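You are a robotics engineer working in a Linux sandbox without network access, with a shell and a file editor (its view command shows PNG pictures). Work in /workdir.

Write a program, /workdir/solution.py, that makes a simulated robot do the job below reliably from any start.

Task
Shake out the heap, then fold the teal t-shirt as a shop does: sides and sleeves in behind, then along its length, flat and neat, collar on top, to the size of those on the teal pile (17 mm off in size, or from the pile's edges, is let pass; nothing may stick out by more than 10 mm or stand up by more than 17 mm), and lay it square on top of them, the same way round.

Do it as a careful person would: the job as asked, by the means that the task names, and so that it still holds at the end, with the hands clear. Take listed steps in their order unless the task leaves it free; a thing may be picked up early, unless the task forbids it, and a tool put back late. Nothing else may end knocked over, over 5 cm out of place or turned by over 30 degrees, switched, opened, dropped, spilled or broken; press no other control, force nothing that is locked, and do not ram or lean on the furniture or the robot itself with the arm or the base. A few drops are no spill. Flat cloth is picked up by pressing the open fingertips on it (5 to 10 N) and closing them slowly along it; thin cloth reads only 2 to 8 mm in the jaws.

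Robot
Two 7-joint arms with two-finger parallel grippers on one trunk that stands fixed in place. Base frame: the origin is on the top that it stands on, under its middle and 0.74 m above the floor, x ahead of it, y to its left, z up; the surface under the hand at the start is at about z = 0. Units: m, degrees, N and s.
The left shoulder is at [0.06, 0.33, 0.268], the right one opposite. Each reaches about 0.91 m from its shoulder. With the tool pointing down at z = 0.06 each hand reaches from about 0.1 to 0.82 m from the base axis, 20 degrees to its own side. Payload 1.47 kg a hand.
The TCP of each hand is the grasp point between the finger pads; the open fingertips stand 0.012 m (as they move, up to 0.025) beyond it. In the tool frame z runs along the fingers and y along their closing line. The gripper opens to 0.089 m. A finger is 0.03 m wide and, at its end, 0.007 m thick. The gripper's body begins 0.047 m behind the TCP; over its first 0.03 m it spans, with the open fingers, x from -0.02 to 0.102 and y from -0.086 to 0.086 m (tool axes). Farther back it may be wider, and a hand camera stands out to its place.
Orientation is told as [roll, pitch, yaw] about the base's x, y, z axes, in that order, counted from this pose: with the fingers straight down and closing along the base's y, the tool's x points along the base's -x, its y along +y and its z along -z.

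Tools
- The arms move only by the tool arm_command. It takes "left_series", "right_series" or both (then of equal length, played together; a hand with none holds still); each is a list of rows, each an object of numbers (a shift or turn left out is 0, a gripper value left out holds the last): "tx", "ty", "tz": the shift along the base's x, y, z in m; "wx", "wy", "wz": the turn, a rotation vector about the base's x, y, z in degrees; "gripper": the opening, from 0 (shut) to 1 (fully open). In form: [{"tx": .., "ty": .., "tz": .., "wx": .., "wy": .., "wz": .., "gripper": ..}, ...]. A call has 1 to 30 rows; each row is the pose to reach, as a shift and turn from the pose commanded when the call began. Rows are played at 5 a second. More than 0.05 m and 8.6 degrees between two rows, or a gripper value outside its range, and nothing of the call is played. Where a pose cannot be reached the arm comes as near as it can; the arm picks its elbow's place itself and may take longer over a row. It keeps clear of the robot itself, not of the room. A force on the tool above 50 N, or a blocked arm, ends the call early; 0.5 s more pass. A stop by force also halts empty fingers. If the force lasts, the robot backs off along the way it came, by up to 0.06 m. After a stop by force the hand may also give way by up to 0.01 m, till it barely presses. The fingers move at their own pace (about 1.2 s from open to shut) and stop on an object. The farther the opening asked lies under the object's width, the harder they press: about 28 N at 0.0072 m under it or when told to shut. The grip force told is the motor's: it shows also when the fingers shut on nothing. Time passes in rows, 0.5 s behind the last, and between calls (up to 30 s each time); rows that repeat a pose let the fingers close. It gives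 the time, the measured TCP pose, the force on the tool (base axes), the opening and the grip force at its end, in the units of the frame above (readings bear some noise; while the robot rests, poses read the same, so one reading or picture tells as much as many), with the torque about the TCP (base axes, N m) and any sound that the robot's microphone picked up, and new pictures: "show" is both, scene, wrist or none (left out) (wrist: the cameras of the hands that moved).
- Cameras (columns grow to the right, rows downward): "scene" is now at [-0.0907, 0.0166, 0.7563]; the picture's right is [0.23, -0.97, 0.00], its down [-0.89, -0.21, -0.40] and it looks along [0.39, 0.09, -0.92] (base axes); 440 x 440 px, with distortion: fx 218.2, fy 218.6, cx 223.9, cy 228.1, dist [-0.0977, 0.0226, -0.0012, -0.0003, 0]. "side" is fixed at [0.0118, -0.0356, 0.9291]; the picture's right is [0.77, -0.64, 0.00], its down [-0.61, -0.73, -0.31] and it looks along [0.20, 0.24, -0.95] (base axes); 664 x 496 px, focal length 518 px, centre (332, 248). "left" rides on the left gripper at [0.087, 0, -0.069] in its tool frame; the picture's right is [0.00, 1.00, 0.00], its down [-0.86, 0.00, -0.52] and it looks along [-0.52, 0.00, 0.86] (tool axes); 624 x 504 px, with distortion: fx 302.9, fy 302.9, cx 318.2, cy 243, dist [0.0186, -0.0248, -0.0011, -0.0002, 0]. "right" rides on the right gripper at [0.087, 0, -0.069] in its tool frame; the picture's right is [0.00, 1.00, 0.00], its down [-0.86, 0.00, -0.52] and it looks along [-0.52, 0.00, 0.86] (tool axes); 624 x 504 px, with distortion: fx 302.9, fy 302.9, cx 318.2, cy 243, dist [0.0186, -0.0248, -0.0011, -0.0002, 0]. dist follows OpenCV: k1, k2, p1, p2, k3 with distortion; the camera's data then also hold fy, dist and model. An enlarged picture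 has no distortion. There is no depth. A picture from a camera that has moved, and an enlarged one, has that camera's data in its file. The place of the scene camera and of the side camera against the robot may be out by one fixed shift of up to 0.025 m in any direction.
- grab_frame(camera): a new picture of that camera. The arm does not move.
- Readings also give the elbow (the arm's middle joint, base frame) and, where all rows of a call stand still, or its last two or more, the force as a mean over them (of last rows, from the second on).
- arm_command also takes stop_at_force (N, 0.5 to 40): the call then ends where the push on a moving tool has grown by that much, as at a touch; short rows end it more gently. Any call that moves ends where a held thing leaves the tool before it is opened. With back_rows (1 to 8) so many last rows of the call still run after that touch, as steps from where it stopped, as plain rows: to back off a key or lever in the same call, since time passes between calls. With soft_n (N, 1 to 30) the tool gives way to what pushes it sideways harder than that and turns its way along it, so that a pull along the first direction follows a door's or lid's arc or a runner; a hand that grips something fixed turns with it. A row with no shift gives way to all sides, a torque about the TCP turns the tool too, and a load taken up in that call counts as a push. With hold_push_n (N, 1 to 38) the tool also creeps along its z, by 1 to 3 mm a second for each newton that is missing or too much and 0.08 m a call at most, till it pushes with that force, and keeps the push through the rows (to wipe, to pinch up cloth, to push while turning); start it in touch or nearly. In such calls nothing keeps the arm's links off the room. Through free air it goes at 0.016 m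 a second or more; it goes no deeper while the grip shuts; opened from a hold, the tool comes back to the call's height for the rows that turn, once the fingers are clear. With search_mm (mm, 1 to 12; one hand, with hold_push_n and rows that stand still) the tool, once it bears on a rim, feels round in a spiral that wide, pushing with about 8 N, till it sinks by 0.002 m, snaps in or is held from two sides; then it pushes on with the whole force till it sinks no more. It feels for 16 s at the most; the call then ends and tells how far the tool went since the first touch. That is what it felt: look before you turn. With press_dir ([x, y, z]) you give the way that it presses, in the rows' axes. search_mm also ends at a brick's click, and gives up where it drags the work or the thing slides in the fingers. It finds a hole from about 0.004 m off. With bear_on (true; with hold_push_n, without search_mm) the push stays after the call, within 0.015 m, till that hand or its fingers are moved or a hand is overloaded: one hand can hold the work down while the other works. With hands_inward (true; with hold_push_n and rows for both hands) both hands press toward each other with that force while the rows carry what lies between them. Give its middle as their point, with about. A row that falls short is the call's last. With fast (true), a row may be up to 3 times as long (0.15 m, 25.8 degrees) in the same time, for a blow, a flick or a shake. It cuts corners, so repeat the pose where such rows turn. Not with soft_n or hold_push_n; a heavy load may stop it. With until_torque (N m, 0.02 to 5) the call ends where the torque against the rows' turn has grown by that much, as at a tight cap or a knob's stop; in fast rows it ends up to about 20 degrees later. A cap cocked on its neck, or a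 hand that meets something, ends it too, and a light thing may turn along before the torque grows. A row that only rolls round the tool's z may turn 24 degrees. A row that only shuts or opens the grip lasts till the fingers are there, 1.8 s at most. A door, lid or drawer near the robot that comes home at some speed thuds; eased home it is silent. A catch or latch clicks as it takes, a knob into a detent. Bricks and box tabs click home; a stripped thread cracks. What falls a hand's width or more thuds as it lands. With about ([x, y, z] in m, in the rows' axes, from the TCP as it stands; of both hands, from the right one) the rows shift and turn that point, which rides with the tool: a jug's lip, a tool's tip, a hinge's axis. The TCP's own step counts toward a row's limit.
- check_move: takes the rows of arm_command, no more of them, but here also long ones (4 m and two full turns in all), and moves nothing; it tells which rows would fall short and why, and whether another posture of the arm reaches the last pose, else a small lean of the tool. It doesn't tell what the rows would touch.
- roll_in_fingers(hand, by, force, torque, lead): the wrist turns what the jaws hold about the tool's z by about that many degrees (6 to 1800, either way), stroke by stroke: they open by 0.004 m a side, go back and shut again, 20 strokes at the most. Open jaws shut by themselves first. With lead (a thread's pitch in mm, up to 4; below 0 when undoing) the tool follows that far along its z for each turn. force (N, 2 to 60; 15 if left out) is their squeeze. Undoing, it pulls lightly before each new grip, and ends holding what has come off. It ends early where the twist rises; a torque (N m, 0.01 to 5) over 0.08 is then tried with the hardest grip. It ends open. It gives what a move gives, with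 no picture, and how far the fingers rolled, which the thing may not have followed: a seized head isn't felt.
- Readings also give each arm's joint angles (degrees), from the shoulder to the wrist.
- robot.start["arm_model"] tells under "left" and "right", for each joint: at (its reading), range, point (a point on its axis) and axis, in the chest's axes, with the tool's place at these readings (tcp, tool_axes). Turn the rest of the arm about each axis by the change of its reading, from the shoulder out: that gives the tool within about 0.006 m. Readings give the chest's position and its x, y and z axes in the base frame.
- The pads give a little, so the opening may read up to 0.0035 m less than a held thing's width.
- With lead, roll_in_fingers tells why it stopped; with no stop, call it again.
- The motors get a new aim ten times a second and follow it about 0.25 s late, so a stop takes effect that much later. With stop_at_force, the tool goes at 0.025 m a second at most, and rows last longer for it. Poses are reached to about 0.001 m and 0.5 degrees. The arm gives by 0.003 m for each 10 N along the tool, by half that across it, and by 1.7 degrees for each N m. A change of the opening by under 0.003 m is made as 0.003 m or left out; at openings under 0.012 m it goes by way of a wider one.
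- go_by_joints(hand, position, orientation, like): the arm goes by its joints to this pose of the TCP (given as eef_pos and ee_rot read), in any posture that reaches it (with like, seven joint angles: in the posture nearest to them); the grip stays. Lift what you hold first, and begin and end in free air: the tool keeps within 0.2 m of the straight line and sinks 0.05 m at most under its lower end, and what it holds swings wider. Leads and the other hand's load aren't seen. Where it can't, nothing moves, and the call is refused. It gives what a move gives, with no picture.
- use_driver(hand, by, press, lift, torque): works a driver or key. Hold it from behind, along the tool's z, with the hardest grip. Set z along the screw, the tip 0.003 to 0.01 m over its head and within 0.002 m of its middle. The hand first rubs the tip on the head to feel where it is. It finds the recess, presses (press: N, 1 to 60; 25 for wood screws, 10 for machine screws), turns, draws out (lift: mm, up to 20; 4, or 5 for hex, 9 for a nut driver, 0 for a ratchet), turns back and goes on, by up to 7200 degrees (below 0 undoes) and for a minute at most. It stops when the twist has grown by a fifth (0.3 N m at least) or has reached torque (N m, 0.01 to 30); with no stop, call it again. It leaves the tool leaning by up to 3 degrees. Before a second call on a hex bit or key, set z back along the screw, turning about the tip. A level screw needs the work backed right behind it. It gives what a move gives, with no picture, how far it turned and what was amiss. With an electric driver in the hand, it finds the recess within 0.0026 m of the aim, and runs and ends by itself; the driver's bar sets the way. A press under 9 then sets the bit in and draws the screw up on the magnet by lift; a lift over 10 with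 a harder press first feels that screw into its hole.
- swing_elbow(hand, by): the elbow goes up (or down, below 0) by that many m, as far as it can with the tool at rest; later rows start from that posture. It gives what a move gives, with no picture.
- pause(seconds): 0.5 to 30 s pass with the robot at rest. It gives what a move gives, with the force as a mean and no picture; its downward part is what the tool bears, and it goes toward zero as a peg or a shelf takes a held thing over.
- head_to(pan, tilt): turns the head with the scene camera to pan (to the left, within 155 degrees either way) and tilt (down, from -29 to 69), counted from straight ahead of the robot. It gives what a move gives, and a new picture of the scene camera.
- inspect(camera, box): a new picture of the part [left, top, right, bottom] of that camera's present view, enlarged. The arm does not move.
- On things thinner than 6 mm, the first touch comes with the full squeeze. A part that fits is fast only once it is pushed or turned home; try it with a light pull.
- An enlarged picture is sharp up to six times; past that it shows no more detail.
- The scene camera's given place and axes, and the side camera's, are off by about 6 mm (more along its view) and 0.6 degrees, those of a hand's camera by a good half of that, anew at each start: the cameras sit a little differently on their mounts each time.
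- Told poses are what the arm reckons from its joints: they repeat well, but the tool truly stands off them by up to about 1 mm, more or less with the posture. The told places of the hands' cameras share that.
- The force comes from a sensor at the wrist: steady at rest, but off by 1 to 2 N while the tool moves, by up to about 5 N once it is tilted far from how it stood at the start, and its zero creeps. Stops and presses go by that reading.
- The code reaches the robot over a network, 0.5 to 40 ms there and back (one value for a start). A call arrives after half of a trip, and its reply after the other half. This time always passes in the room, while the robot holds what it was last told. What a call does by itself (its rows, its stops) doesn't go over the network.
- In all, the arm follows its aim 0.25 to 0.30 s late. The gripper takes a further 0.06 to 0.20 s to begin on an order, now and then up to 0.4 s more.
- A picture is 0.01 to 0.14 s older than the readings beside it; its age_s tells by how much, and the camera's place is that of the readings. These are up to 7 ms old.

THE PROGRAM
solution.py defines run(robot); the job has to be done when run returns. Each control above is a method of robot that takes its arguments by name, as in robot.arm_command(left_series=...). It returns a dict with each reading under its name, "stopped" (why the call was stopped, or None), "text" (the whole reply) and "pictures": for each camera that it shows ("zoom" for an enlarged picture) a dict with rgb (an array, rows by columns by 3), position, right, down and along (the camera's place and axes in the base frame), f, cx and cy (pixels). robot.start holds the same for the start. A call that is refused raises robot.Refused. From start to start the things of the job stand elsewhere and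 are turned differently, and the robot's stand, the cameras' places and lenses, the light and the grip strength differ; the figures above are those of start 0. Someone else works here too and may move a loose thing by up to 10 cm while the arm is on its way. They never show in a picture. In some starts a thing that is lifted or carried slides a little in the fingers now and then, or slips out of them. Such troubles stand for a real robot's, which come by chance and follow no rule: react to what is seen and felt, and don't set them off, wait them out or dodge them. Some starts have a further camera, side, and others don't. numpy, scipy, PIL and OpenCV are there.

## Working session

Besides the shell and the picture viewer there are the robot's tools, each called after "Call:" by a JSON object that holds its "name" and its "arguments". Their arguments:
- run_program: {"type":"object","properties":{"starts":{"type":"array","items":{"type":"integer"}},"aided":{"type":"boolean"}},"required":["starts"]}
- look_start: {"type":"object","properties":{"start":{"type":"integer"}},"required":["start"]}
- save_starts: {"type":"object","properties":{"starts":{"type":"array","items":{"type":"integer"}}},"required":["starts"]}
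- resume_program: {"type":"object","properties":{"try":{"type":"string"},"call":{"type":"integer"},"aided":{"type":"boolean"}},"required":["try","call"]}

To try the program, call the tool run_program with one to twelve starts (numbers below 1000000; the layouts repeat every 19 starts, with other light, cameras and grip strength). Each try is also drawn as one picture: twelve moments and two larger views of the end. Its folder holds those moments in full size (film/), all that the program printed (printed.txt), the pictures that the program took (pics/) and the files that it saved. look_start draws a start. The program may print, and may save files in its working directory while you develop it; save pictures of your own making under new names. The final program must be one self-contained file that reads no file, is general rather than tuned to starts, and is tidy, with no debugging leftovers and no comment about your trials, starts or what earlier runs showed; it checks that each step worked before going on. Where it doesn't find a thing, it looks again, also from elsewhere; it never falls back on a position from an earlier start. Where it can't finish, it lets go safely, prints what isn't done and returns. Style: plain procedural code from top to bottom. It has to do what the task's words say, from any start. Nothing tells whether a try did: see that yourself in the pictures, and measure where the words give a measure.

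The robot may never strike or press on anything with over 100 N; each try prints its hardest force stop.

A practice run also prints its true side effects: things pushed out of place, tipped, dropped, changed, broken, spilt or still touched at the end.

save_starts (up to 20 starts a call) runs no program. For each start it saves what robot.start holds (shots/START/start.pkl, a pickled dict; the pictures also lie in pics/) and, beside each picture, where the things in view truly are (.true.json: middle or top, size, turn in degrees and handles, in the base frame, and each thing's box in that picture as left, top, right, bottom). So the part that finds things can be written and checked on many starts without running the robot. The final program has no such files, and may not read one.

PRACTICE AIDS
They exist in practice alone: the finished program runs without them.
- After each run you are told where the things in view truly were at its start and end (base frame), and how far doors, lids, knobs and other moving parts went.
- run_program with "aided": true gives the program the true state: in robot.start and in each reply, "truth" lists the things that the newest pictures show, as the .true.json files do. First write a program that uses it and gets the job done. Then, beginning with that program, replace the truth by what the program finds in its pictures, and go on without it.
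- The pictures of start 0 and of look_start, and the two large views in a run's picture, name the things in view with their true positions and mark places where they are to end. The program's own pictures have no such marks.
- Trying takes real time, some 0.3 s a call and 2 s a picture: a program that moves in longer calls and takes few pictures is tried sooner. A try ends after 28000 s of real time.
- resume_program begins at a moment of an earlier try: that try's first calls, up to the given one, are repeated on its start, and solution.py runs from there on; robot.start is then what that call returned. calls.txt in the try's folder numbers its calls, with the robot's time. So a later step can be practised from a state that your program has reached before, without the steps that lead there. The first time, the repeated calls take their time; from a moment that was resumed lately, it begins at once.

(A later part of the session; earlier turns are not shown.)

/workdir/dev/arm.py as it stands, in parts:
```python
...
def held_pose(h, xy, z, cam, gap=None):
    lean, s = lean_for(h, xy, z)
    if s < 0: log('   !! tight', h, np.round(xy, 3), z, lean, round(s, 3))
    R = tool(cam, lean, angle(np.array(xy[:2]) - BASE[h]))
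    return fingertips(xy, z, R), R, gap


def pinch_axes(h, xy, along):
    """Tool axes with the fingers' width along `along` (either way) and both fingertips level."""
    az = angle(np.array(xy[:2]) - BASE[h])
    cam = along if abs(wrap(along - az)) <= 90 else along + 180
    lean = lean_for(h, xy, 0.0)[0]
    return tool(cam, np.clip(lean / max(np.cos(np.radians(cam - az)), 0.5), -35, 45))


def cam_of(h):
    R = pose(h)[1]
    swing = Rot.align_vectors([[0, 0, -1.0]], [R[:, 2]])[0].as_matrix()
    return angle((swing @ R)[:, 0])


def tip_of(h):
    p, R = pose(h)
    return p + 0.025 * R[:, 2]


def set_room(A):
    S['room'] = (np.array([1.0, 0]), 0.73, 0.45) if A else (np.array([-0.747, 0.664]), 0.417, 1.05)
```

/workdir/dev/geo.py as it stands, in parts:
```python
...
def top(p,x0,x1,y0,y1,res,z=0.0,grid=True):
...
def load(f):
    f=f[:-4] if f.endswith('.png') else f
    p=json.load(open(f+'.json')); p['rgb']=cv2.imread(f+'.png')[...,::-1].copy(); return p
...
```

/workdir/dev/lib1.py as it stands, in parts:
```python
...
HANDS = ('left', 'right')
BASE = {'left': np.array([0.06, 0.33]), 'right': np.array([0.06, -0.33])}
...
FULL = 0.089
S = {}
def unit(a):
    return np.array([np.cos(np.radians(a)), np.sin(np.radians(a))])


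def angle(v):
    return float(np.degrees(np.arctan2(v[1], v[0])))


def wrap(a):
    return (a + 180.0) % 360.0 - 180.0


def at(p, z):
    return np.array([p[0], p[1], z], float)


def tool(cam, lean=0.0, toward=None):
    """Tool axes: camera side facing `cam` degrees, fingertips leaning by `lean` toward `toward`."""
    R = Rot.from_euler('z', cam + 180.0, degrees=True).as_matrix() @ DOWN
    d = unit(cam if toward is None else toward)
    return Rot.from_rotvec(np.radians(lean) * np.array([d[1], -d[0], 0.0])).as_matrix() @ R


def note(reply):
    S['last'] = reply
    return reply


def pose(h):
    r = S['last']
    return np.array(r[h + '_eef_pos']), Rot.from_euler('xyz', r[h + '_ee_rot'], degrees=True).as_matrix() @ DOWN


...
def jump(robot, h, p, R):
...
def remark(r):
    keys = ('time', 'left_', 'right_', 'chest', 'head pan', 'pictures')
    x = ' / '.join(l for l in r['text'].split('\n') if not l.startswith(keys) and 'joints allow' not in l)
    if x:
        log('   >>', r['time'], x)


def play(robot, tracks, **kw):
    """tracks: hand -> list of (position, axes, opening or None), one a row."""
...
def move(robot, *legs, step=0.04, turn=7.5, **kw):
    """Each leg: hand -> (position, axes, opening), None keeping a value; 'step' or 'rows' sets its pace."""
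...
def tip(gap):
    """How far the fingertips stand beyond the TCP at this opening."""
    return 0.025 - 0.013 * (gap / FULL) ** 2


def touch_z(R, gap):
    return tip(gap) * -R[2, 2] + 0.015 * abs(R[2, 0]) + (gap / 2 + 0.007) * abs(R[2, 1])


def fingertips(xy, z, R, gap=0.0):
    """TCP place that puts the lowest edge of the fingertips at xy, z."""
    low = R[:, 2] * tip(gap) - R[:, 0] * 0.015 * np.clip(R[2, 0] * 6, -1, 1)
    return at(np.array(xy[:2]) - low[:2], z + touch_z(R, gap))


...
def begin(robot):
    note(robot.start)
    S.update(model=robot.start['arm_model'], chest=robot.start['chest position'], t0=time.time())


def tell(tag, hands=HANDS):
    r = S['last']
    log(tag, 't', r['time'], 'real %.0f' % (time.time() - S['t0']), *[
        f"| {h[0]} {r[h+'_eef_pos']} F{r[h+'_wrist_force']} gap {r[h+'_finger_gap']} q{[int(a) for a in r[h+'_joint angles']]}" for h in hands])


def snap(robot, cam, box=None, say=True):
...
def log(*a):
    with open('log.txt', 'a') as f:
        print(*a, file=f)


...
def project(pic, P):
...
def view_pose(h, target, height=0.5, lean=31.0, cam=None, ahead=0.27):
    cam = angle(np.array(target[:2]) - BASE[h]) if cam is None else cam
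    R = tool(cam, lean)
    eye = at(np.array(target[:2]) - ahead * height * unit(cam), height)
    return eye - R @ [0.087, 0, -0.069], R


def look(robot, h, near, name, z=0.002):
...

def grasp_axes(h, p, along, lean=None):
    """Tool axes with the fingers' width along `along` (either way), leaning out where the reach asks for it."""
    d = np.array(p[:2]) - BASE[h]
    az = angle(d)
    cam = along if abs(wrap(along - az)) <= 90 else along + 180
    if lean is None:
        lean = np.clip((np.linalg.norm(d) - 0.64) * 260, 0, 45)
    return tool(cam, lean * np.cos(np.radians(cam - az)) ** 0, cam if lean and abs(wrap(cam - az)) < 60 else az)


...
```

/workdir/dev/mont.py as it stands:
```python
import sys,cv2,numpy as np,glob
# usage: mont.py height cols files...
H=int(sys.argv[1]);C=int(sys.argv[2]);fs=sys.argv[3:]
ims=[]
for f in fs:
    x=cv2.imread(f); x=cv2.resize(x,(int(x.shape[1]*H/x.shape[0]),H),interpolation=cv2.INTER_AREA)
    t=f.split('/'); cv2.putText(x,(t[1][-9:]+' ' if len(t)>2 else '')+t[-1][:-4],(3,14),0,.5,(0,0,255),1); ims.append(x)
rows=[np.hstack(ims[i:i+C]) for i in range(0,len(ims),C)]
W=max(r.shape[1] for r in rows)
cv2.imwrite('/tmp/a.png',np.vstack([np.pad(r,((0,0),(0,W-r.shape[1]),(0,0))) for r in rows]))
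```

View /tmp/a.png

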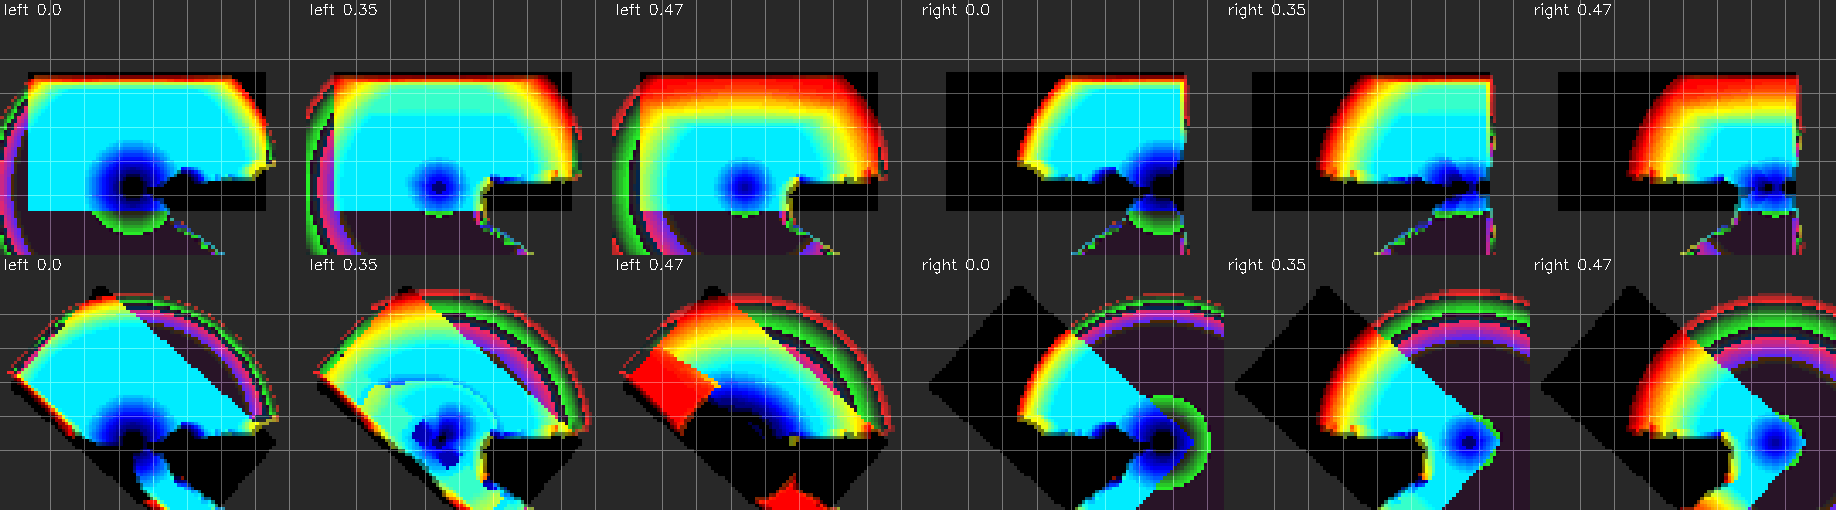

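```bash
cd /workdir; python3 - <<'E'
s=open('dev/lib1.py').read()
s=s.replace("return 0.025 - 0.013 * (gap / FULL) ** 2","return np.sqrt(0.055 ** 2 - (gap / 2 - 0.009) ** 2) - 0.030")
s=s[:s.index('def grasp_axes')]
s=s.replace("and 'joints allow' not in l)","and 'joints allow' not in l and 'so far' not in l)")
s+='''
def press_pinch(robot, spots, gap, z=0.002, hover=0.05, force=6.0):
    """spots: hand -> (xy, axes)."""
    z = {h: z for h in spots}
    goal = lambda dz=0.0, g=gap: {h: (fingertips(p, z[h] + dz, R, gap), R, g) for h, (p, R) in spots.items()}
    move(robot, goal(hover), goal(0.012), dict(goal(), rows=2), step=0.045)
    for _ in range(2):
        f = {h: S['last'][h + '_wrist_force'][2] for h in spots}
        log('   press', f, z)
        if all(abs(v - force) < 2.5 for v in f.values()): break
        for h in spots:
            z[h] = pose(h)[0][2] - touch_z(spots[h][1], gap) + 0.0003 * (f[h] - force) - (0.001 if f[h] < 1 else 0)
        move(robot, goal())
    note(robot.arm_command(**{h + '_series': [{'gripper': 0.0}] for h in spots})); remark(S['last'])
    tell('pinched', list(spots))
'''
open('dev/lib1.py','w').write(s)
E
cat > dev/unf1.py <<'E'

EX, EY = np.array([1.0, 0]), np.array([0, 1.0])


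def held(m, d, w, z, cams):
    return {h: held_pose(h, m + s * w * d, z, cams[h]) for h, s in zip(HANDS, (1, -1))}


def lift_both(robot, C, H, w=None, flip=0):
    d = EY
    turn = wrap(90 - angle(tip_of('left') - tip_of('right')))
    cams = {h: cam_of(h) + turn for h in HANDS}
    for h, s in zip(HANDS, (1, -1)):
        az = angle(C + s * 0.2 * d - BASE[h]); cams[h] = az + np.clip(wrap(cams[h] - az), -110, 110)
    w0 = min(np.linalg.norm(tip_of('left') - tip_of('right')) / 2, 0.19) if w is None else w
    move(robot, {h: (pose(h)[0] + [0, 0, 0.05], None, None) for h in HANDS}, held(C, d, w0, 0.25, cams), held(C, d, w0, H, cams), step=0.048); tell('up')
    if w is None:
        w = w0; f = 0
        while w < 0.3:
            w += 0.02 if f < 0.5 else 0.01
            move(robot, held(C, d, w, H, cams))
            f = (S['last']['right_wrist_force'][1] - S['last']['left_wrist_force'][1]) / 2
            if f > 1.6: break
        log('stretch', round(w, 3), f)
        w -= 0.006
    return w, cams


def shake(robot, C, w, H, cams):
    legs = []
    for k in range(2):
        a = held(C, EY, w, H, cams)
        legs += [{h: (a[h][0] + [0.02, 0, -0.09], None, None) for h in HANDS}, {h: (a[h][0], None, None) for h in HANDS}]
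    move(robot, *legs, step=0.14, turn=24, fast=True); tell('shaken')


def lay(robot, a, b, w, H, L, cams, name):
    d = EY
    move(robot, held(a, d, w, H, cams), step=0.045)
    move(robot, held(a + (b - a) * 0.15, d, w, L - 0.03, cams), held(a + (b - a) * 0.45, d, w, 0.55 * L, cams), held(a + (b - a) * 0.8, d, w, 0.12 * L, cams), held(b, d, w, 0.006, cams), step=0.04); tell('laid')
    move(robot, {h: (None, None, 0.03) for h in HANDS})
    move(robot, {h: (pose(h)[0] + [0, 0, 0.08], None, None) for h in HANDS})


def park(h):
    p = BASE[h] + 0.4 * unit(20 if h == 'left' else 0)
    return at(p, 0.3), tool(angle(p - BASE[h]), 10), FULL


def overview(robot, C, name):
    move(robot, {'left': (*view_pose('left', C), FULL), 'right': park('right')}, step=0.048)
    return look(robot, 'left', C, name)


def first_lay(robot, way):
    t = [x for x in robot.start['truth'] if x['name'] == 'teal t-shirt'][0]
    c = np.array(t['centre'][:2]); A = c[0] < 0.3; set_room(A)
    C = np.array([0.42, 0.0])
    jump(robot, 'right', *park('right')[:2])
    jump(robot, 'left', *view_pose('left', c, 0.42, 15, cam=-60 if A else None, ahead=-0.1))
    note(robot.head_to(pan=0 if A else 25, tilt=52))
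    o = look(robot, 'left', c, 'heap'); c = (o.max(0) + o.min(0)) / 2
    D = np.linalg.norm(o[:, None] - o[None], axis=2); i, j = np.unravel_index(D.argmax(), D.shape)
    p = max((o[i], o[j]), key=lambda p: np.linalg.norm(p - BASE['right']))
    q = o[np.linalg.norm(o - p, axis=1) < 0.035].mean(0); d = (c - q) / np.linalg.norm(c - q); q = q + 0.006 * d
    R = pinch_axes('left', q, angle(d))
    move(robot, {'left': (fingertips(q, 0.15, R), R, 0.03)}, step=0.048)
    press_pinch(robot, {'left': (q, R)}, 0.03, z=0.003)
    goal = np.array([0.52, 0.3])
    vp = view_pose('right', c + 0.3 * (goal - c), 0.42, 31, ahead=0.1)
    move(robot, {'left': (fingertips(q - 0.03 * d, 0.04, R), R, None)}, {'left': held_pose('left', goal, 0.06, cam_of('left'))}, {'right': (*vp, FULL)}); tell('dragged')
    o = look(robot, 'right', (c + goal) / 2, 'dragged')
    p = o[np.linalg.norm(o - goal, axis=1).argmax()]
    q = o[np.linalg.norm(o - p, axis=1) < 0.035].mean(0); d = (goal - q) / np.linalg.norm(goal - q); q = q + 0.006 * d
    R = pinch_axes('right', q, angle(d))
    move(robot, {'right': (fingertips(q, 0.15, R), R, 0.03)}, step=0.048)
    press_pinch(robot, {'right': (q, R)}, 0.03)
    w, cams = lift_both(robot, C, 0.40)
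    shake(robot, C, w, 0.40, cams)
    snap(robot, 'scene')
    lay(robot, C - way * 0.19 * EX, C + way * 0.19 * EX, w, 0.38, 0.33, cams, 'first')
    return C, overview(robot, C, 'first')


def hem_lay(robot, C):
    hem = sorted([np.array(p[:2]) for p in S['tee']['own_corners'][:2]], key=lambda p: -p[1])
    d = (hem[0] - hem[1]) / np.linalg.norm(hem[0] - hem[1]); e = np.array([d[1], -d[0]])
    e = e * np.sign((np.array(S['tee']['centre'][:2]) - hem[0]) @ e)
    spots = {}
    for h, p, s in zip(HANDS, hem, (1, -1)):
        q = p + 0.018 * e - s * 0.02 * d
        spots[h] = q, pinch_axes(h, q, angle(d))
    move(robot, {h: (fingertips(q, 0.12, R), R, 0.025) for h, (q, R) in spots.items()}, step=0.048)
    press_pinch(robot, spots, 0.025)
    w = np.linalg.norm(spots['left'][0] - spots['right'][0]) / 2
    w, cams = lift_both(robot, C, 0.49, w)
    pic = snap(robot, 'scene')['pictures']['scene']
    P = np.stack(np.meshgrid([C[0]], np.linspace(-0.08, 0.08, 30), np.linspace(0.08, 0.3, 30)), -1).reshape(-1, 3)
    uv = project(pic, P).astype(int); px = pic['rgb'][uv[:, 1], uv[:, 0]].astype(float)
    yellow = np.mean((px[:, 0] > 1.5 * px[:, 2])); log('yellow', yellow)
    way = -1 if yellow > 0.05 else 1
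    a, b = (np.array([0.2, 0]), np.array([0.65, 0]))[::way]
    lay(robot, a, b, w, 0.48, 0.45, cams, 'second')
    return overview(robot, C, 'second')


def which(robot):
    x = robot.start['left_eef_pos'][0]
    return min(STARTS, key=lambda k: abs(STARTS[k] - x))
E
python3 - <<'E'
import pickle
d={i:pickle.load(open(f'/workdir/shots/{i}/start.pkl','rb'))['left_eef_pos'][0] for i in range(19)}
open('/workdir/dev/unf1.py','a').write('\n\nSTARTS = %r\n'%d)
E
cat dev/lib1.py dev/arm.py dev/unf1.py > solution.py; cat >> solution.py <<'E'
def run(robot):
    begin(robot); k=which(robot)
    C,o=first_lay(robot, 1 if k in (0,5,3,10) else -1)
    hem_lay(robot,C)
    tell('end')
E
```

```text
(no output)
```

Call:
{"name": "run_program", "arguments": {"starts": [0,5,6,9,3,10,13,14], "aided": true}}

```text
start 0: the program ran to its end; ended at 75 s after 40 calls; force stops 0; side effects: none; picture: runs/007_start0/film.png
truly, at the start (base frame, m): teal t-shirt middle [0.169, 0.057, 0.032], its own corners (two of the hem, then the upper outer ends) [[0.165, 0.136, 0.001], [0.174, 0.064, 0.001], [0.071, 0.008, 0.001], [0.246, 0.112, 0.001]], the middle of its top edge [0.147, -0.027, 0.005], 20% lying open
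truly, at the end (base frame, m): teal t-shirt middle [0.47, 0.0, 0.007], its own corners (two of the hem, then the upper outer ends) [[0.63, 0.159, 0.023], [0.627, -0.147, 0.014], [0.34, -0.172, 0.023], [0.398, 0.206, 0.008]], the middle of its top edge [0.286, -0.014, 0.003], 79% lying open

start 5: the program ran to its end; ended at 87 s after 41 calls; force stops 0; side effects: none; picture: runs/007_start5/film.png
truly, at the start (base frame, m): teal t-shirt middle [0.169, 0.057, 0.032], its own corners (two of the hem, then the upper outer ends) [[0.165, 0.136, 0.001], [0.174, 0.064, 0.001], [0.071, 0.008, 0.001], [0.246, 0.112, 0.001]], the middle of its top edge [0.147, -0.027, 0.005], 20% lying open
truly, at the end (base frame, m): teal t-shirt middle [0.388, -0.001, 0.007], its own corners (two of the hem, then the upper outer ends) [[0.176, 0.162, 0.002], [0.18, -0.141, 0.005], [0.464, -0.169, 0.001], [0.493, 0.189, 0.01]], the middle of its top edge [0.565, 0.008, 0.002], 83% lying open

start 6: the program ran to its end; ended at 79 s after 40 calls; force stops 0; side effects: none; picture: runs/007_start6/film.png
truly, at the start (base frame, m): teal t-shirt middle [0.169, 0.057, 0.032], its own corners (two of the hem, then the upper outer ends) [[0.165, 0.136, 0.001], [0.174, 0.064, 0.001], [0.071, 0.008, 0.001], [0.246, 0.112, 0.001]], the middle of its top edge [0.147, -0.027, 0.005], 20% lying open
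truly, at the end (base frame, m): teal t-shirt middle [0.391, -0.005, 0.007], its own corners (two of the hem, then the upper outer ends) [[0.224, 0.158, 0.015], [0.222, -0.161, 0.015], [0.513, -0.198, 0.007], [0.514, 0.164, 0.01]], the middle of its top edge [0.574, -0.016, 0.002], 78% lying open

start 9: the program ran to its end; ended at 84 s after 41 calls; force stops 0; side effects: none; picture: runs/007_start9/film.png
truly, at the start (base frame, m): teal t-shirt middle [0.169, 0.057, 0.032], its own corners (two of the hem, then the upper outer ends) [[0.165, 0.136, 0.001], [0.174, 0.064, 0.001], [0.071, 0.008, 0.001], [0.246, 0.112, 0.001]], the middle of its top edge [0.147, -0.027, 0.005], 20% lying open; folded teal t-shirt middle [0.147, 0.539, 0.031], turned -71.0 degrees; folded teal t-shirt middle [0.155, 0.549, 0.01], turned -74.0 degrees
truly, at the end (base frame, m): teal t-shirt middle [0.387, -0.008, 0.007], its own corners (two of the hem, then the upper outer ends) [[0.216, 0.161, 0.004], [0.23, -0.161, 0.015], [0.511, -0.197, 0.01], [0.467, 0.169, 0.02]], the middle of its top edge [0.572, -0.016, 0.002], 78% lying open

start 3: the program ran to its end; ended at 78 s after 40 calls; force stops 0; side effects: none; picture: runs/007_start3/film.png
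truly, at the start (base frame, m): teal t-shirt middle [0.151, 0.063, 0.032], its own corners (two of the hem, then the upper outer ends) [[0.155, -0.016, 0.001], [0.146, 0.056, 0.001], [0.249, 0.112, 0.001], [0.074, 0.008, 0.001]], the middle of its top edge [0.173, 0.147, 0.005], 20% lying open; folded teal t-shirt middle [0.089, 0.508, 0.031], turned -95.0 degrees
truly, at the end (base frame, m): teal t-shirt middle [0.392, 0.002, 0.007], its own corners (two of the hem, then the upper outer ends) [[0.191, -0.154, 0.002], [0.174, 0.153, 0.006], [0.468, 0.166, 0.006], [0.483, -0.187, 0.001]], the middle of its top edge [0.579, -0.005, 0.002], 86% lying open

start 10: the program ran to its end; ended at 78 s after 37 calls; force stops 0; side effects: none; picture: runs/007_start10/film.png
truly, at the start (base frame, m): teal t-shirt middle [0.151, 0.063, 0.032], its own corners (two of the hem, then the upper outer ends) [[0.155, -0.016, 0.001], [0.146, 0.056, 0.001], [0.249, 0.112, 0.001], [0.074, 0.008, 0.001]], the middle of its top edge [0.173, 0.147, 0.005], 20% lying open; folded teal t-shirt middle [0.14, 0.526, 0.031], turned -96.0 degrees; folded teal t-shirt middle [0.149, 0.524, 0.01], turned -98.0 degrees
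truly, at the end (base frame, m): teal t-shirt middle [0.391, 0.007, 0.005], its own corners (two of the hem, then the upper outer ends) [[0.176, -0.153, 0.002], [0.175, 0.165, 0.003], [0.466, 0.172, 0.007], [0.495, -0.15, 0.001]], the middle of its top edge [0.583, 0.005, 0.003], 88% lying open

start 13: the program ran to its end; ended at 79 s after 40 calls; force stops 0; side effects: none; picture: runs/007_start13/film.png
truly, at the start (base frame, m): teal t-shirt middle [0.151, 0.063, 0.032], its own corners (two of the hem, then the upper outer ends) [[0.155, -0.016, 0.001], [0.146, 0.056, 0.001], [0.249, 0.112, 0.001], [0.074, 0.008, 0.001]], the middle of its top edge [0.173, 0.147, 0.005], 20% lying open
truly, at the end (base frame, m): teal t-shirt middle [0.388, 0.004, 0.007], its own corners (two of the hem, then the upper outer ends) [[0.221, -0.166, 0.019], [0.217, 0.154, 0.013], [0.505, 0.198, 0.019], [0.501, -0.18, 0.008]], the middle of its top edge [0.581, 0.013, 0.004], 79% lying open

start 14: the program ran to its end; ended at 78 s after 41 calls; force stops 0; side effects: none; picture: runs/007_start14/film.png
truly, at the start (base frame, m): teal t-shirt middle [0.151, 0.063, 0.032], its own corners (two of the hem, then the upper outer ends) [[0.155, -0.016, 0.001], [0.146, 0.056, 0.001], [0.249, 0.112, 0.001], [0.074, 0.008, 0.001]], the middle of its top edge [0.173, 0.147, 0.005], 20% lying open; folded teal t-shirt middle [0.134, 0.551, 0.031], turned -94.0 degrees; folded teal t-shirt middle [0.144, 0.549, 0.01], turned -97.0 degrees; duster middle [0.281, 0.764, 0.018], its own corners [[0.374, 0.816, 0.005], [0.371, 0.729, 0.01], [0.189, 0.758, 0.001], [0.242, 0.85, 0.001]], 25% lying open
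truly, at the end (base frame, m): teal t-shirt middle [0.385, 0.001, 0.007], its own corners (two of the hem, then the upper outer ends) [[0.221, -0.17, 0.011], [0.216, 0.15, 0.013], [0.496, 0.171, 0.008], [0.491, -0.188, 0.006]], the middle of its top edge [0.58, 0.006, 0.004], 78% lying open
```

```bash
cd /workdir; for s in 0 5 3 ; do echo == $s; grep -v own runs/007_start$s/log.txt | sed -E 's/ q\[[^]]*\]//g; s/hardest press.*//; s/approached as far as the arm can//; s/np.float64//g' | grep -E ">>|pinched|press|stretch|end|yellow|!!" | cut -c1-150 | tr '\n' ';' | cut -c1-1500; echo; done; grep -h -E ">>|!!" runs/007*/log.txt | cut -c1-150; python3 dev/mont.py 320 6 runs/007_start{0,5,6,9,3,10,13,14}/m0[34]*.png
```

```text
== 0
   press {'left': 2.3} {'left': 0.003};   press {'left': 4.3} {'left': (0.0025320042999673956)};pinched t 15.7 real 33 | l [0.2501, 0.1181, 0.029] F[-0.3, 0.6, 4.2] gap 0.0033;   press {'right': 1.9} {'right': 0.002};   press {'right': 3.7} {'right': (0.0018982522686534172)};pinched t 30.6 real 144 | r [0.3377, 0.1051, 0.0274] F[0.2, -0.3, 3.4] gap 0.0043;stretch 0.226 2.8;   press {'left': 2.5, 'right': 1.5} {'left': 0.002, 'right': 0.002};   press {'left': 5.6, 'right': 4.3} {'left': (0.00206147660940404), 'right': (0.0023614766094040398)};pinched t 58.1 real 286 | l [0.3577, 0.1716, 0.0275] F[0.6, 0.3, 3.0] gap 0.0023 | r [0.3589, -0.0991, 0.0275] F[0.1, 0.0, 3.8] gap 0.0026;yellow 0.03;end t 74.5 real 370 | l [0.2915, 0.1184, 0.3963] F[1.0, -0.8, -0.1] gap 0.0888 | r [0.4594, -0.3304, 0.3002] F[0.3, 0.2, 0.3] gap 0.0888;

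== 5
   press {'left': 2.5} {'left': 0.003};   press {'left': 2.6} {'left': (0.0025782522686534177)};pinched t 20.5 real 58 | l [0.2573, 0.1193, 0.0276] F[0.4, 1.0, 5.5] gap 0.0036;   press {'right': 2.1} {'right': 0.002};   press {'right': 4.5} {'right': (0.001658252268653419)};pinched t 36.9 real 170 | r [0.3182, 0.0779, 0.0273] F[-0.4, 0.1, 3.5] gap 0.0043;stretch 0.252 2.55;   press {'left': 3.5, 'right': 2.5} {'left': 0.002, 'right': 0.002};   press {'left': 5.6, 'right': 5.1} {'left': (0.0022614766094040404), 'right': (0.0019614766094040404)};pinched t 70.7 real 343 | l [0.3374, 0.1331, 0.0274] F[-0.3, -0.3, 4.9] gap 0.0024 | r [0.3448, -0.1384, 0.0273] F[-0.5, 0.1, 3.4] gap 0.0028;yellow 0.1811111111111111;end t 87.5 real 420 | l [0.2916, 0.1167, 0.3964] F[-0.2, -0.2, -0.2] gap 0.0888 | r [0.4607, -0.3297, 0.3006] F[0.3, -0.3, 0.3] gap 0.0888;

== 3
   press {'left': 2.9} {'left': 0.003};   press {'left': 4.7} {'left': (0.0038982522686534173)};pinched t 15.6 real 33 | l [0.251, 0.1105, 0.029] F[-0.4, 0.7, 5.5] gap 0.0036;   press {'right': 2.6} {'right': 0.002};   press {'right': 4.2} {'right': (0.0017082522686534196)};pinched t 30.9 real 245 | r [0.1452, 0.1009, 0.0273] F[1.1, 0.0, 4.5] gap 0.0044;stretch 0.25 2.05;   press {'left': 5.1, 'right': 3.5} {'left': 0.002, 'right': 0.002};   press {'left': 3.2, 'right': 5.0} {'left': (0.0028414766094040393), 'right': (0.0022614766094040404)};pinched t 62.0 real 407 | l [0.3644, 0.1681, 0.0279] F[0.1, 0.6, 5.6] gap 0.0024 | r [0.3348, -0.1067, 0.0276] F[0.0, 0.4, 4.3] gap 0.0024;yellow 0.18222222222222223;end t 77.5 real 461 | l [0.2924, 0.1173, 0.3972] F[0.0, -0.2, 0.1] gap 0.0884 | r [0.4602, -0.3299, 0.2994] F[0.2, 0.3, -0.1] gap 0.0888;
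```

View /tmp/a.png

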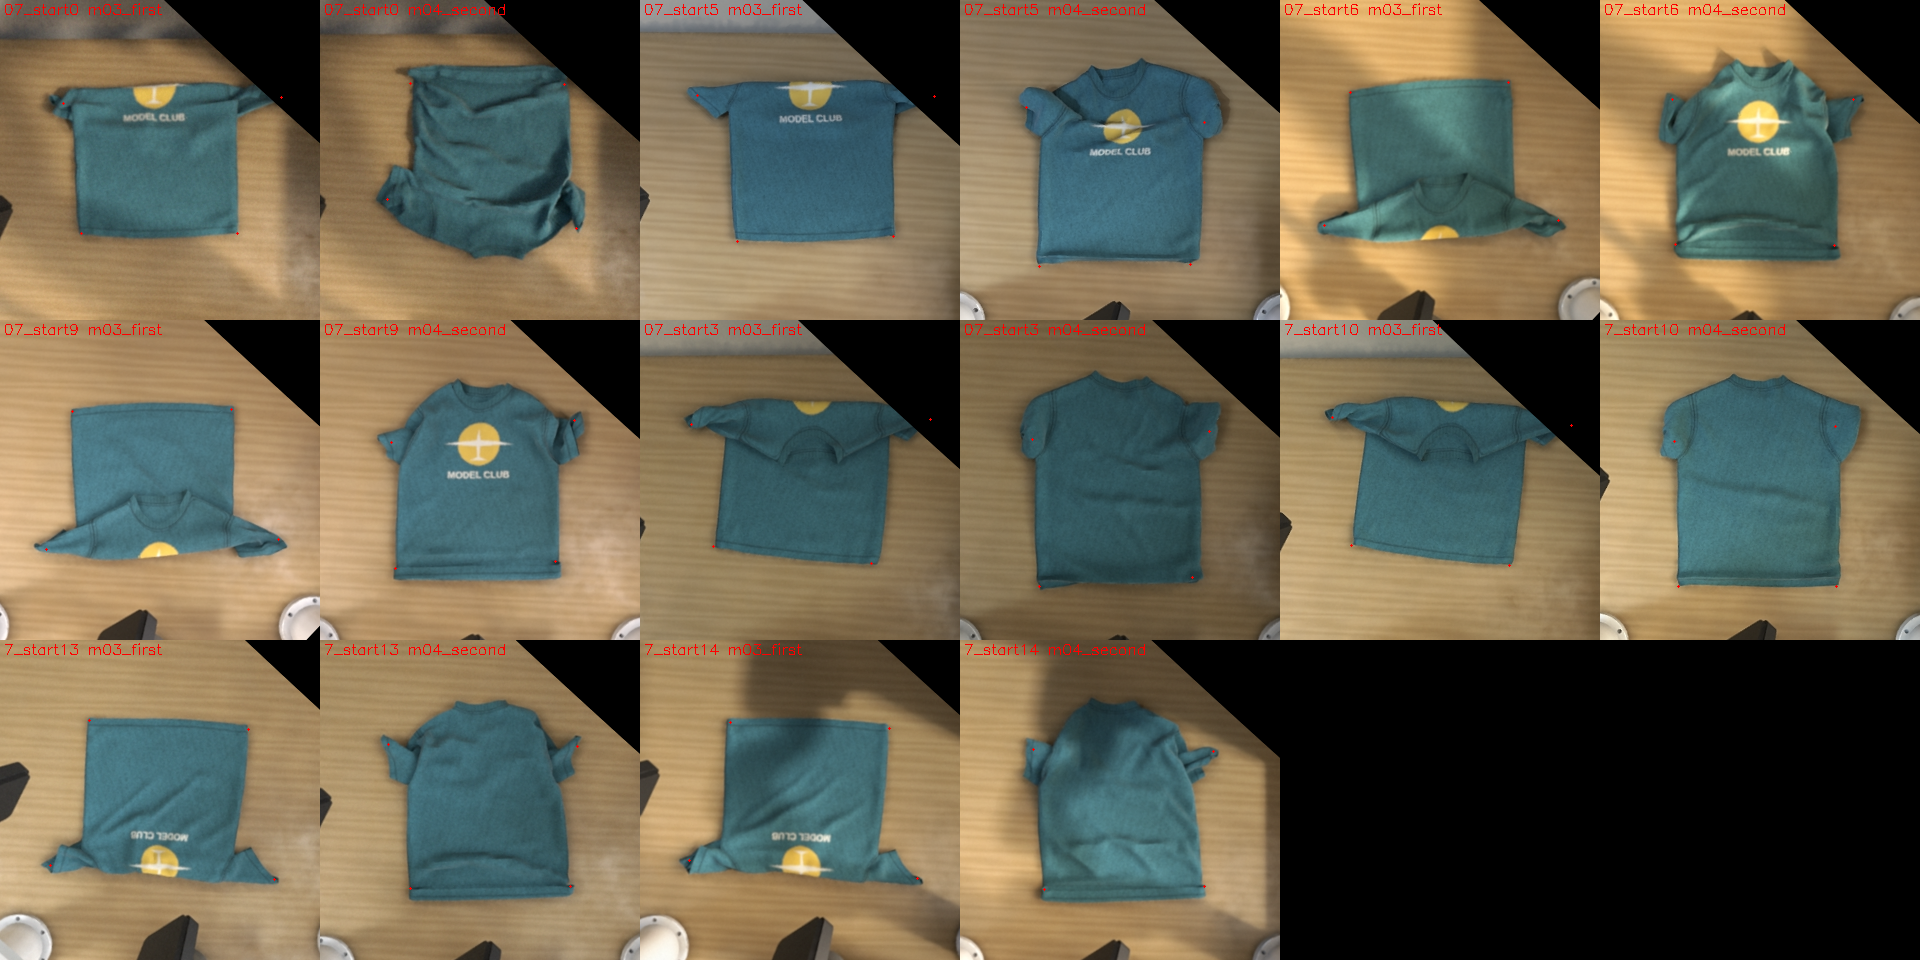

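```bash
cd /workdir
cd dev; python3 -c "
from geo import *
import glob
ims=[]
for s,k in [(10,-2),(10,-1),(9,-2),(9,-1)]:
    f=sorted(glob.glob(f'../runs/007_start{s}/pics/*left.png'))[k]
    p=load(f); im=top(p,.14,.66,-.3,.3,.00075,0.003,grid=False); ims.append(np.clip(im*1.25,0,255).astype('u1'))
cv2.imwrite('/tmp/a.png',np.vstack([np.hstack(ims[:2]),np.hstack(ims[2:])]))
"
```

```text
(no output)
```

View /tmp/a.png

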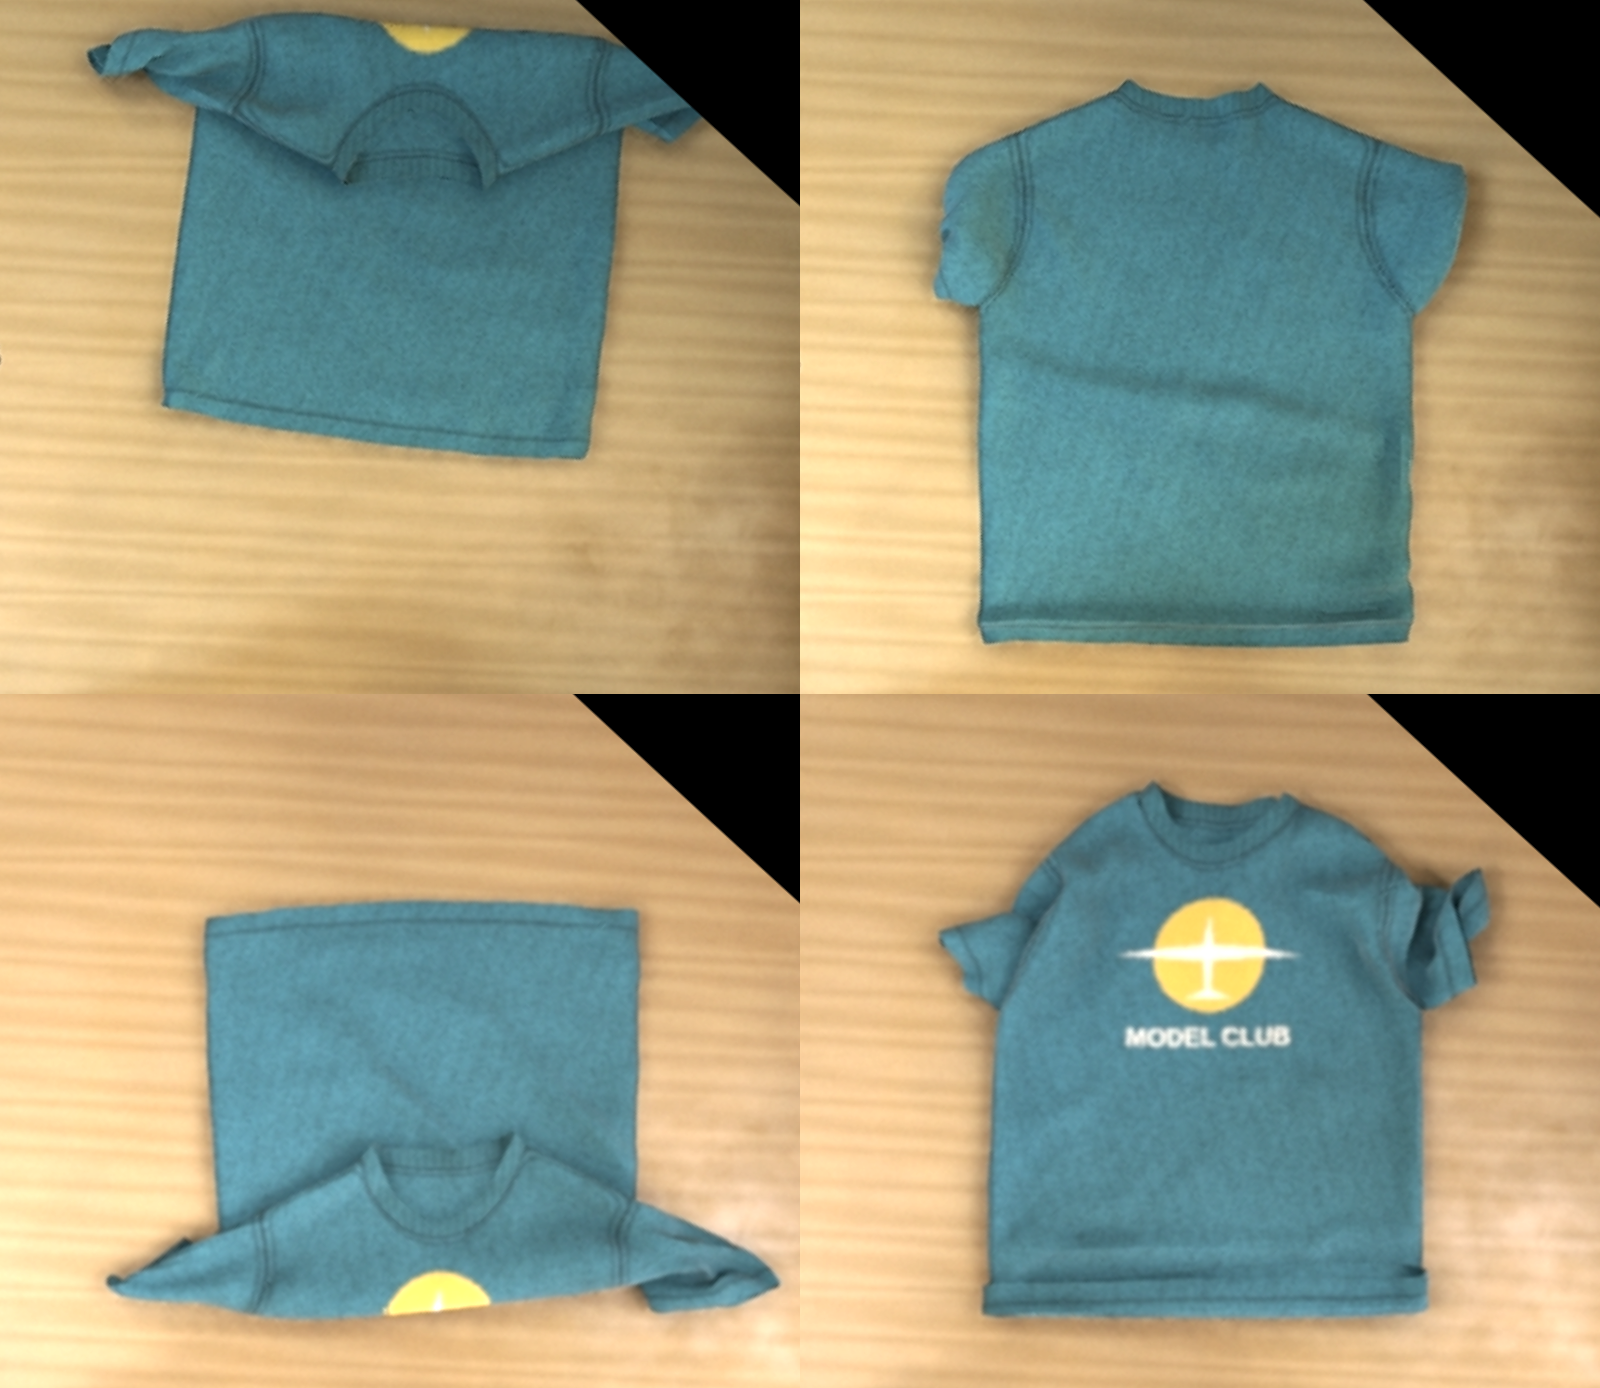

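```bash
cd /workdir
python3 - <<'E'
s=open('dev/unf1.py').read()
s=s.replace("lay(robot, C - way * 0.19 * EX, C + way * 0.19 * EX, w, 0.38, 0.33, cams, 'first')","lay(robot, *(np.array([[0.17, 0], [0.52, 0]]) if way > 0 else np.array([[0.67, 0], [0.32, 0]])), w, 0.37, 0.33, cams, 'first')")
s=s.replace("*view_pose('left', C), FULL","*view_pose('left', C + [0, -0.02], cam=-20, ahead=0.22), FULL")
open('dev/unf1.py','w').write(s)
E
cat > dev/fold1.py <<'E'

def frame():
    """Hem middle, axis toward the collar, and lateral unit (truth)."""
    a, b = [np.array(p[:2]) for p in S['tee']['own_corners'][:2]]
    m = (a + b) / 2; d = (a - b) / np.linalg.norm(a - b); e = np.array([d[1], -d[0]])
    e = e * np.sign((np.array(S['tee']['centre'][:2]) - m) @ e)
    return m, e, np.array([-e[1], e[0]])


def turn_over(robot, jobs, gap=0.022, rise=0.6, z0=0.002, z1=0.008, lean=0.0, wipe=0.02, force=5.0, open_to=0.025, past=0.0):
    """jobs: hand -> (from, to, fingers' width direction)."""
    spots = {h: (p, pinch_axes(h, p, along)) for h, (p, q, along) in jobs.items()}
    move(robot, {h: (fingertips(p, 0.12, R), R, gap) for h, (p, R) in spots.items()}, step=0.048)
    press_pinch(robot, spots, gap, z=z0, force=force)
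    n = int(max(np.linalg.norm(q - p) for p, q, _ in jobs.values()) / 0.02) + 3
    tracks = {}
    for h, (p, q, along) in jobs.items():
        R0 = spots[h][1]; R1 = pinch_axes(h, q, along); r = np.linalg.norm(q - p) / 2; u = (q - p) / (2 * r)
        if (R0[:, 0] @ R1[:, 0]) < 0: R1 = R0
        R1 = Rot.from_rotvec(np.radians(lean) * np.array([-u[1], u[0], 0])).as_matrix() @ R1
        w = Rot.from_matrix(R1 @ R0.T).as_rotvec(); tracks[h] = []
        for f in np.arange(1, n + 1) / n:
            R = Rot.from_rotvec(f * w).as_matrix() @ R0
            tracks[h].append((fingertips(p + u * r * (1 - np.cos(np.pi * f)), z0 + (z1 - z0) * f + rise * r * np.sin(np.pi * f), R), R, None))
        S[h + 'end'] = q, u, R1
    play(robot, tracks); tell('over', list(jobs))
    move(robot, {h: (None, None, open_to) for h in jobs})
    E = {h: S[h + 'end'] for h in jobs}
    move(robot, dict({h: (fingertips(q + wipe * u, z1 + 0.002, R, open_to), R, None) for h, (q, u, R) in E.items()}, rows=2),
         {h: (fingertips(q + (wipe + 0.01) * u, 0.04, R), R, None) for h, (q, u, R) in E.items()},
         {h: (fingertips(q + (wipe + 0.01) * u, 0.12, R), R, None) for h, (q, u, R) in E.items()})


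def flap(robot, C, mode, **kw):
    m, e, d = frame(); N = np.array(S['tee']['neck'][:2])
    s = (N - m) @ e; t = (N - m) @ d
    along = angle(d) if mode[1] == 'x' else angle(e)
    if mode[0] == '1':
        p = N + 0.012 * e
        jobs = {'left': (p, m + (0.42 - 0.012 + 0.006) * e, along)}
    else:
        jobs = {}
        for sg in (1, -1):
            p = N + 0.028 * e + sg * 0.085 * d
            jobs['left' if (sg * d)[1] > 0 else 'right'] = (p, m + (0.42 - 0.028 + 0.006) * e + sg * 0.085 * d, along)
        if mode[1] == 'y':
            pass
    turn_over(robot, jobs, z0=0.005, z1=0.005, **kw)
    return overview(robot, C, 'flap' + mode)


def side(robot, C, o, fr, sg, mode, **kw):
    m, e, d = fr; d = d * sg
    st = np.stack([(o - m) @ e, (o - m) @ d], 1)
    tip_ = st[st[:, 1].argmax()]
    q = st[(st[:, 1] > tip_[1] - 0.035)].mean(0) - [0, 0.003]
    F = 0.091
    pts = [q, np.array([0.02, 0.161 - 0.012])]
    along = angle(e) if mode[1] == 'x' else angle(d)
    J = [(m + s * e + t * d, m + s * e + (2 * F - t) * d, along) for s, t in pts]
    near = 'left' if d[1] > 0 else 'right'; far = 'right' if near == 'left' else 'left'
    J.sort(key=lambda j: j[0][0])
    if mode[0] == '2':
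        turn_over(robot, {near: J[0], far: J[1]}, **kw)
    else:
        for s, t in pts:
            turn_over(robot, {'left': (m + s * e + t * d, m + s * e + (2 * F - t) * d, along)}, **kw)
    return overview(robot, C, 'side' + mode)
E
cat dev/lib1.py dev/arm.py dev/unf1.py dev/fold1.py > solution.py; cat >> solution.py <<'E'
def run(robot):
    begin(robot); k=which(robot)
    C,o=first_lay(robot, 1 if k in (3,10,13,14,16,17) else -1)
    mode,kw={0:('1x',{}),3:('1x',dict(force=2.5,gap=0.016)),5:('1y',{}),10:('1y',dict(force=2.5,gap=0.016)),6:('2x',{}),13:('2x',dict(force=2.5,gap=0.016)),9:('2x',dict(lean=30)),14:('1x',dict(lean=30))}[k]
    o=flap(robot,C,mode,**kw)
    fr=frame()
    m1,m2={0:('2x','2y'),3:('2x','2y'),5:('1x','1y'),10:('1x','1y'),6:('2y','2x'),13:('2y','2x'),9:('2x','2y'),14:('2x','2y')}[k]
    kw=dict(lean=30) if k in (9,14) else {}
    o=side(robot,C,o,fr,1,m1,**kw)
    o=side(robot,C,o,fr,-1,m2,z1=0.011,**kw)
    tell('end')
E
```

```text
(no output)
```

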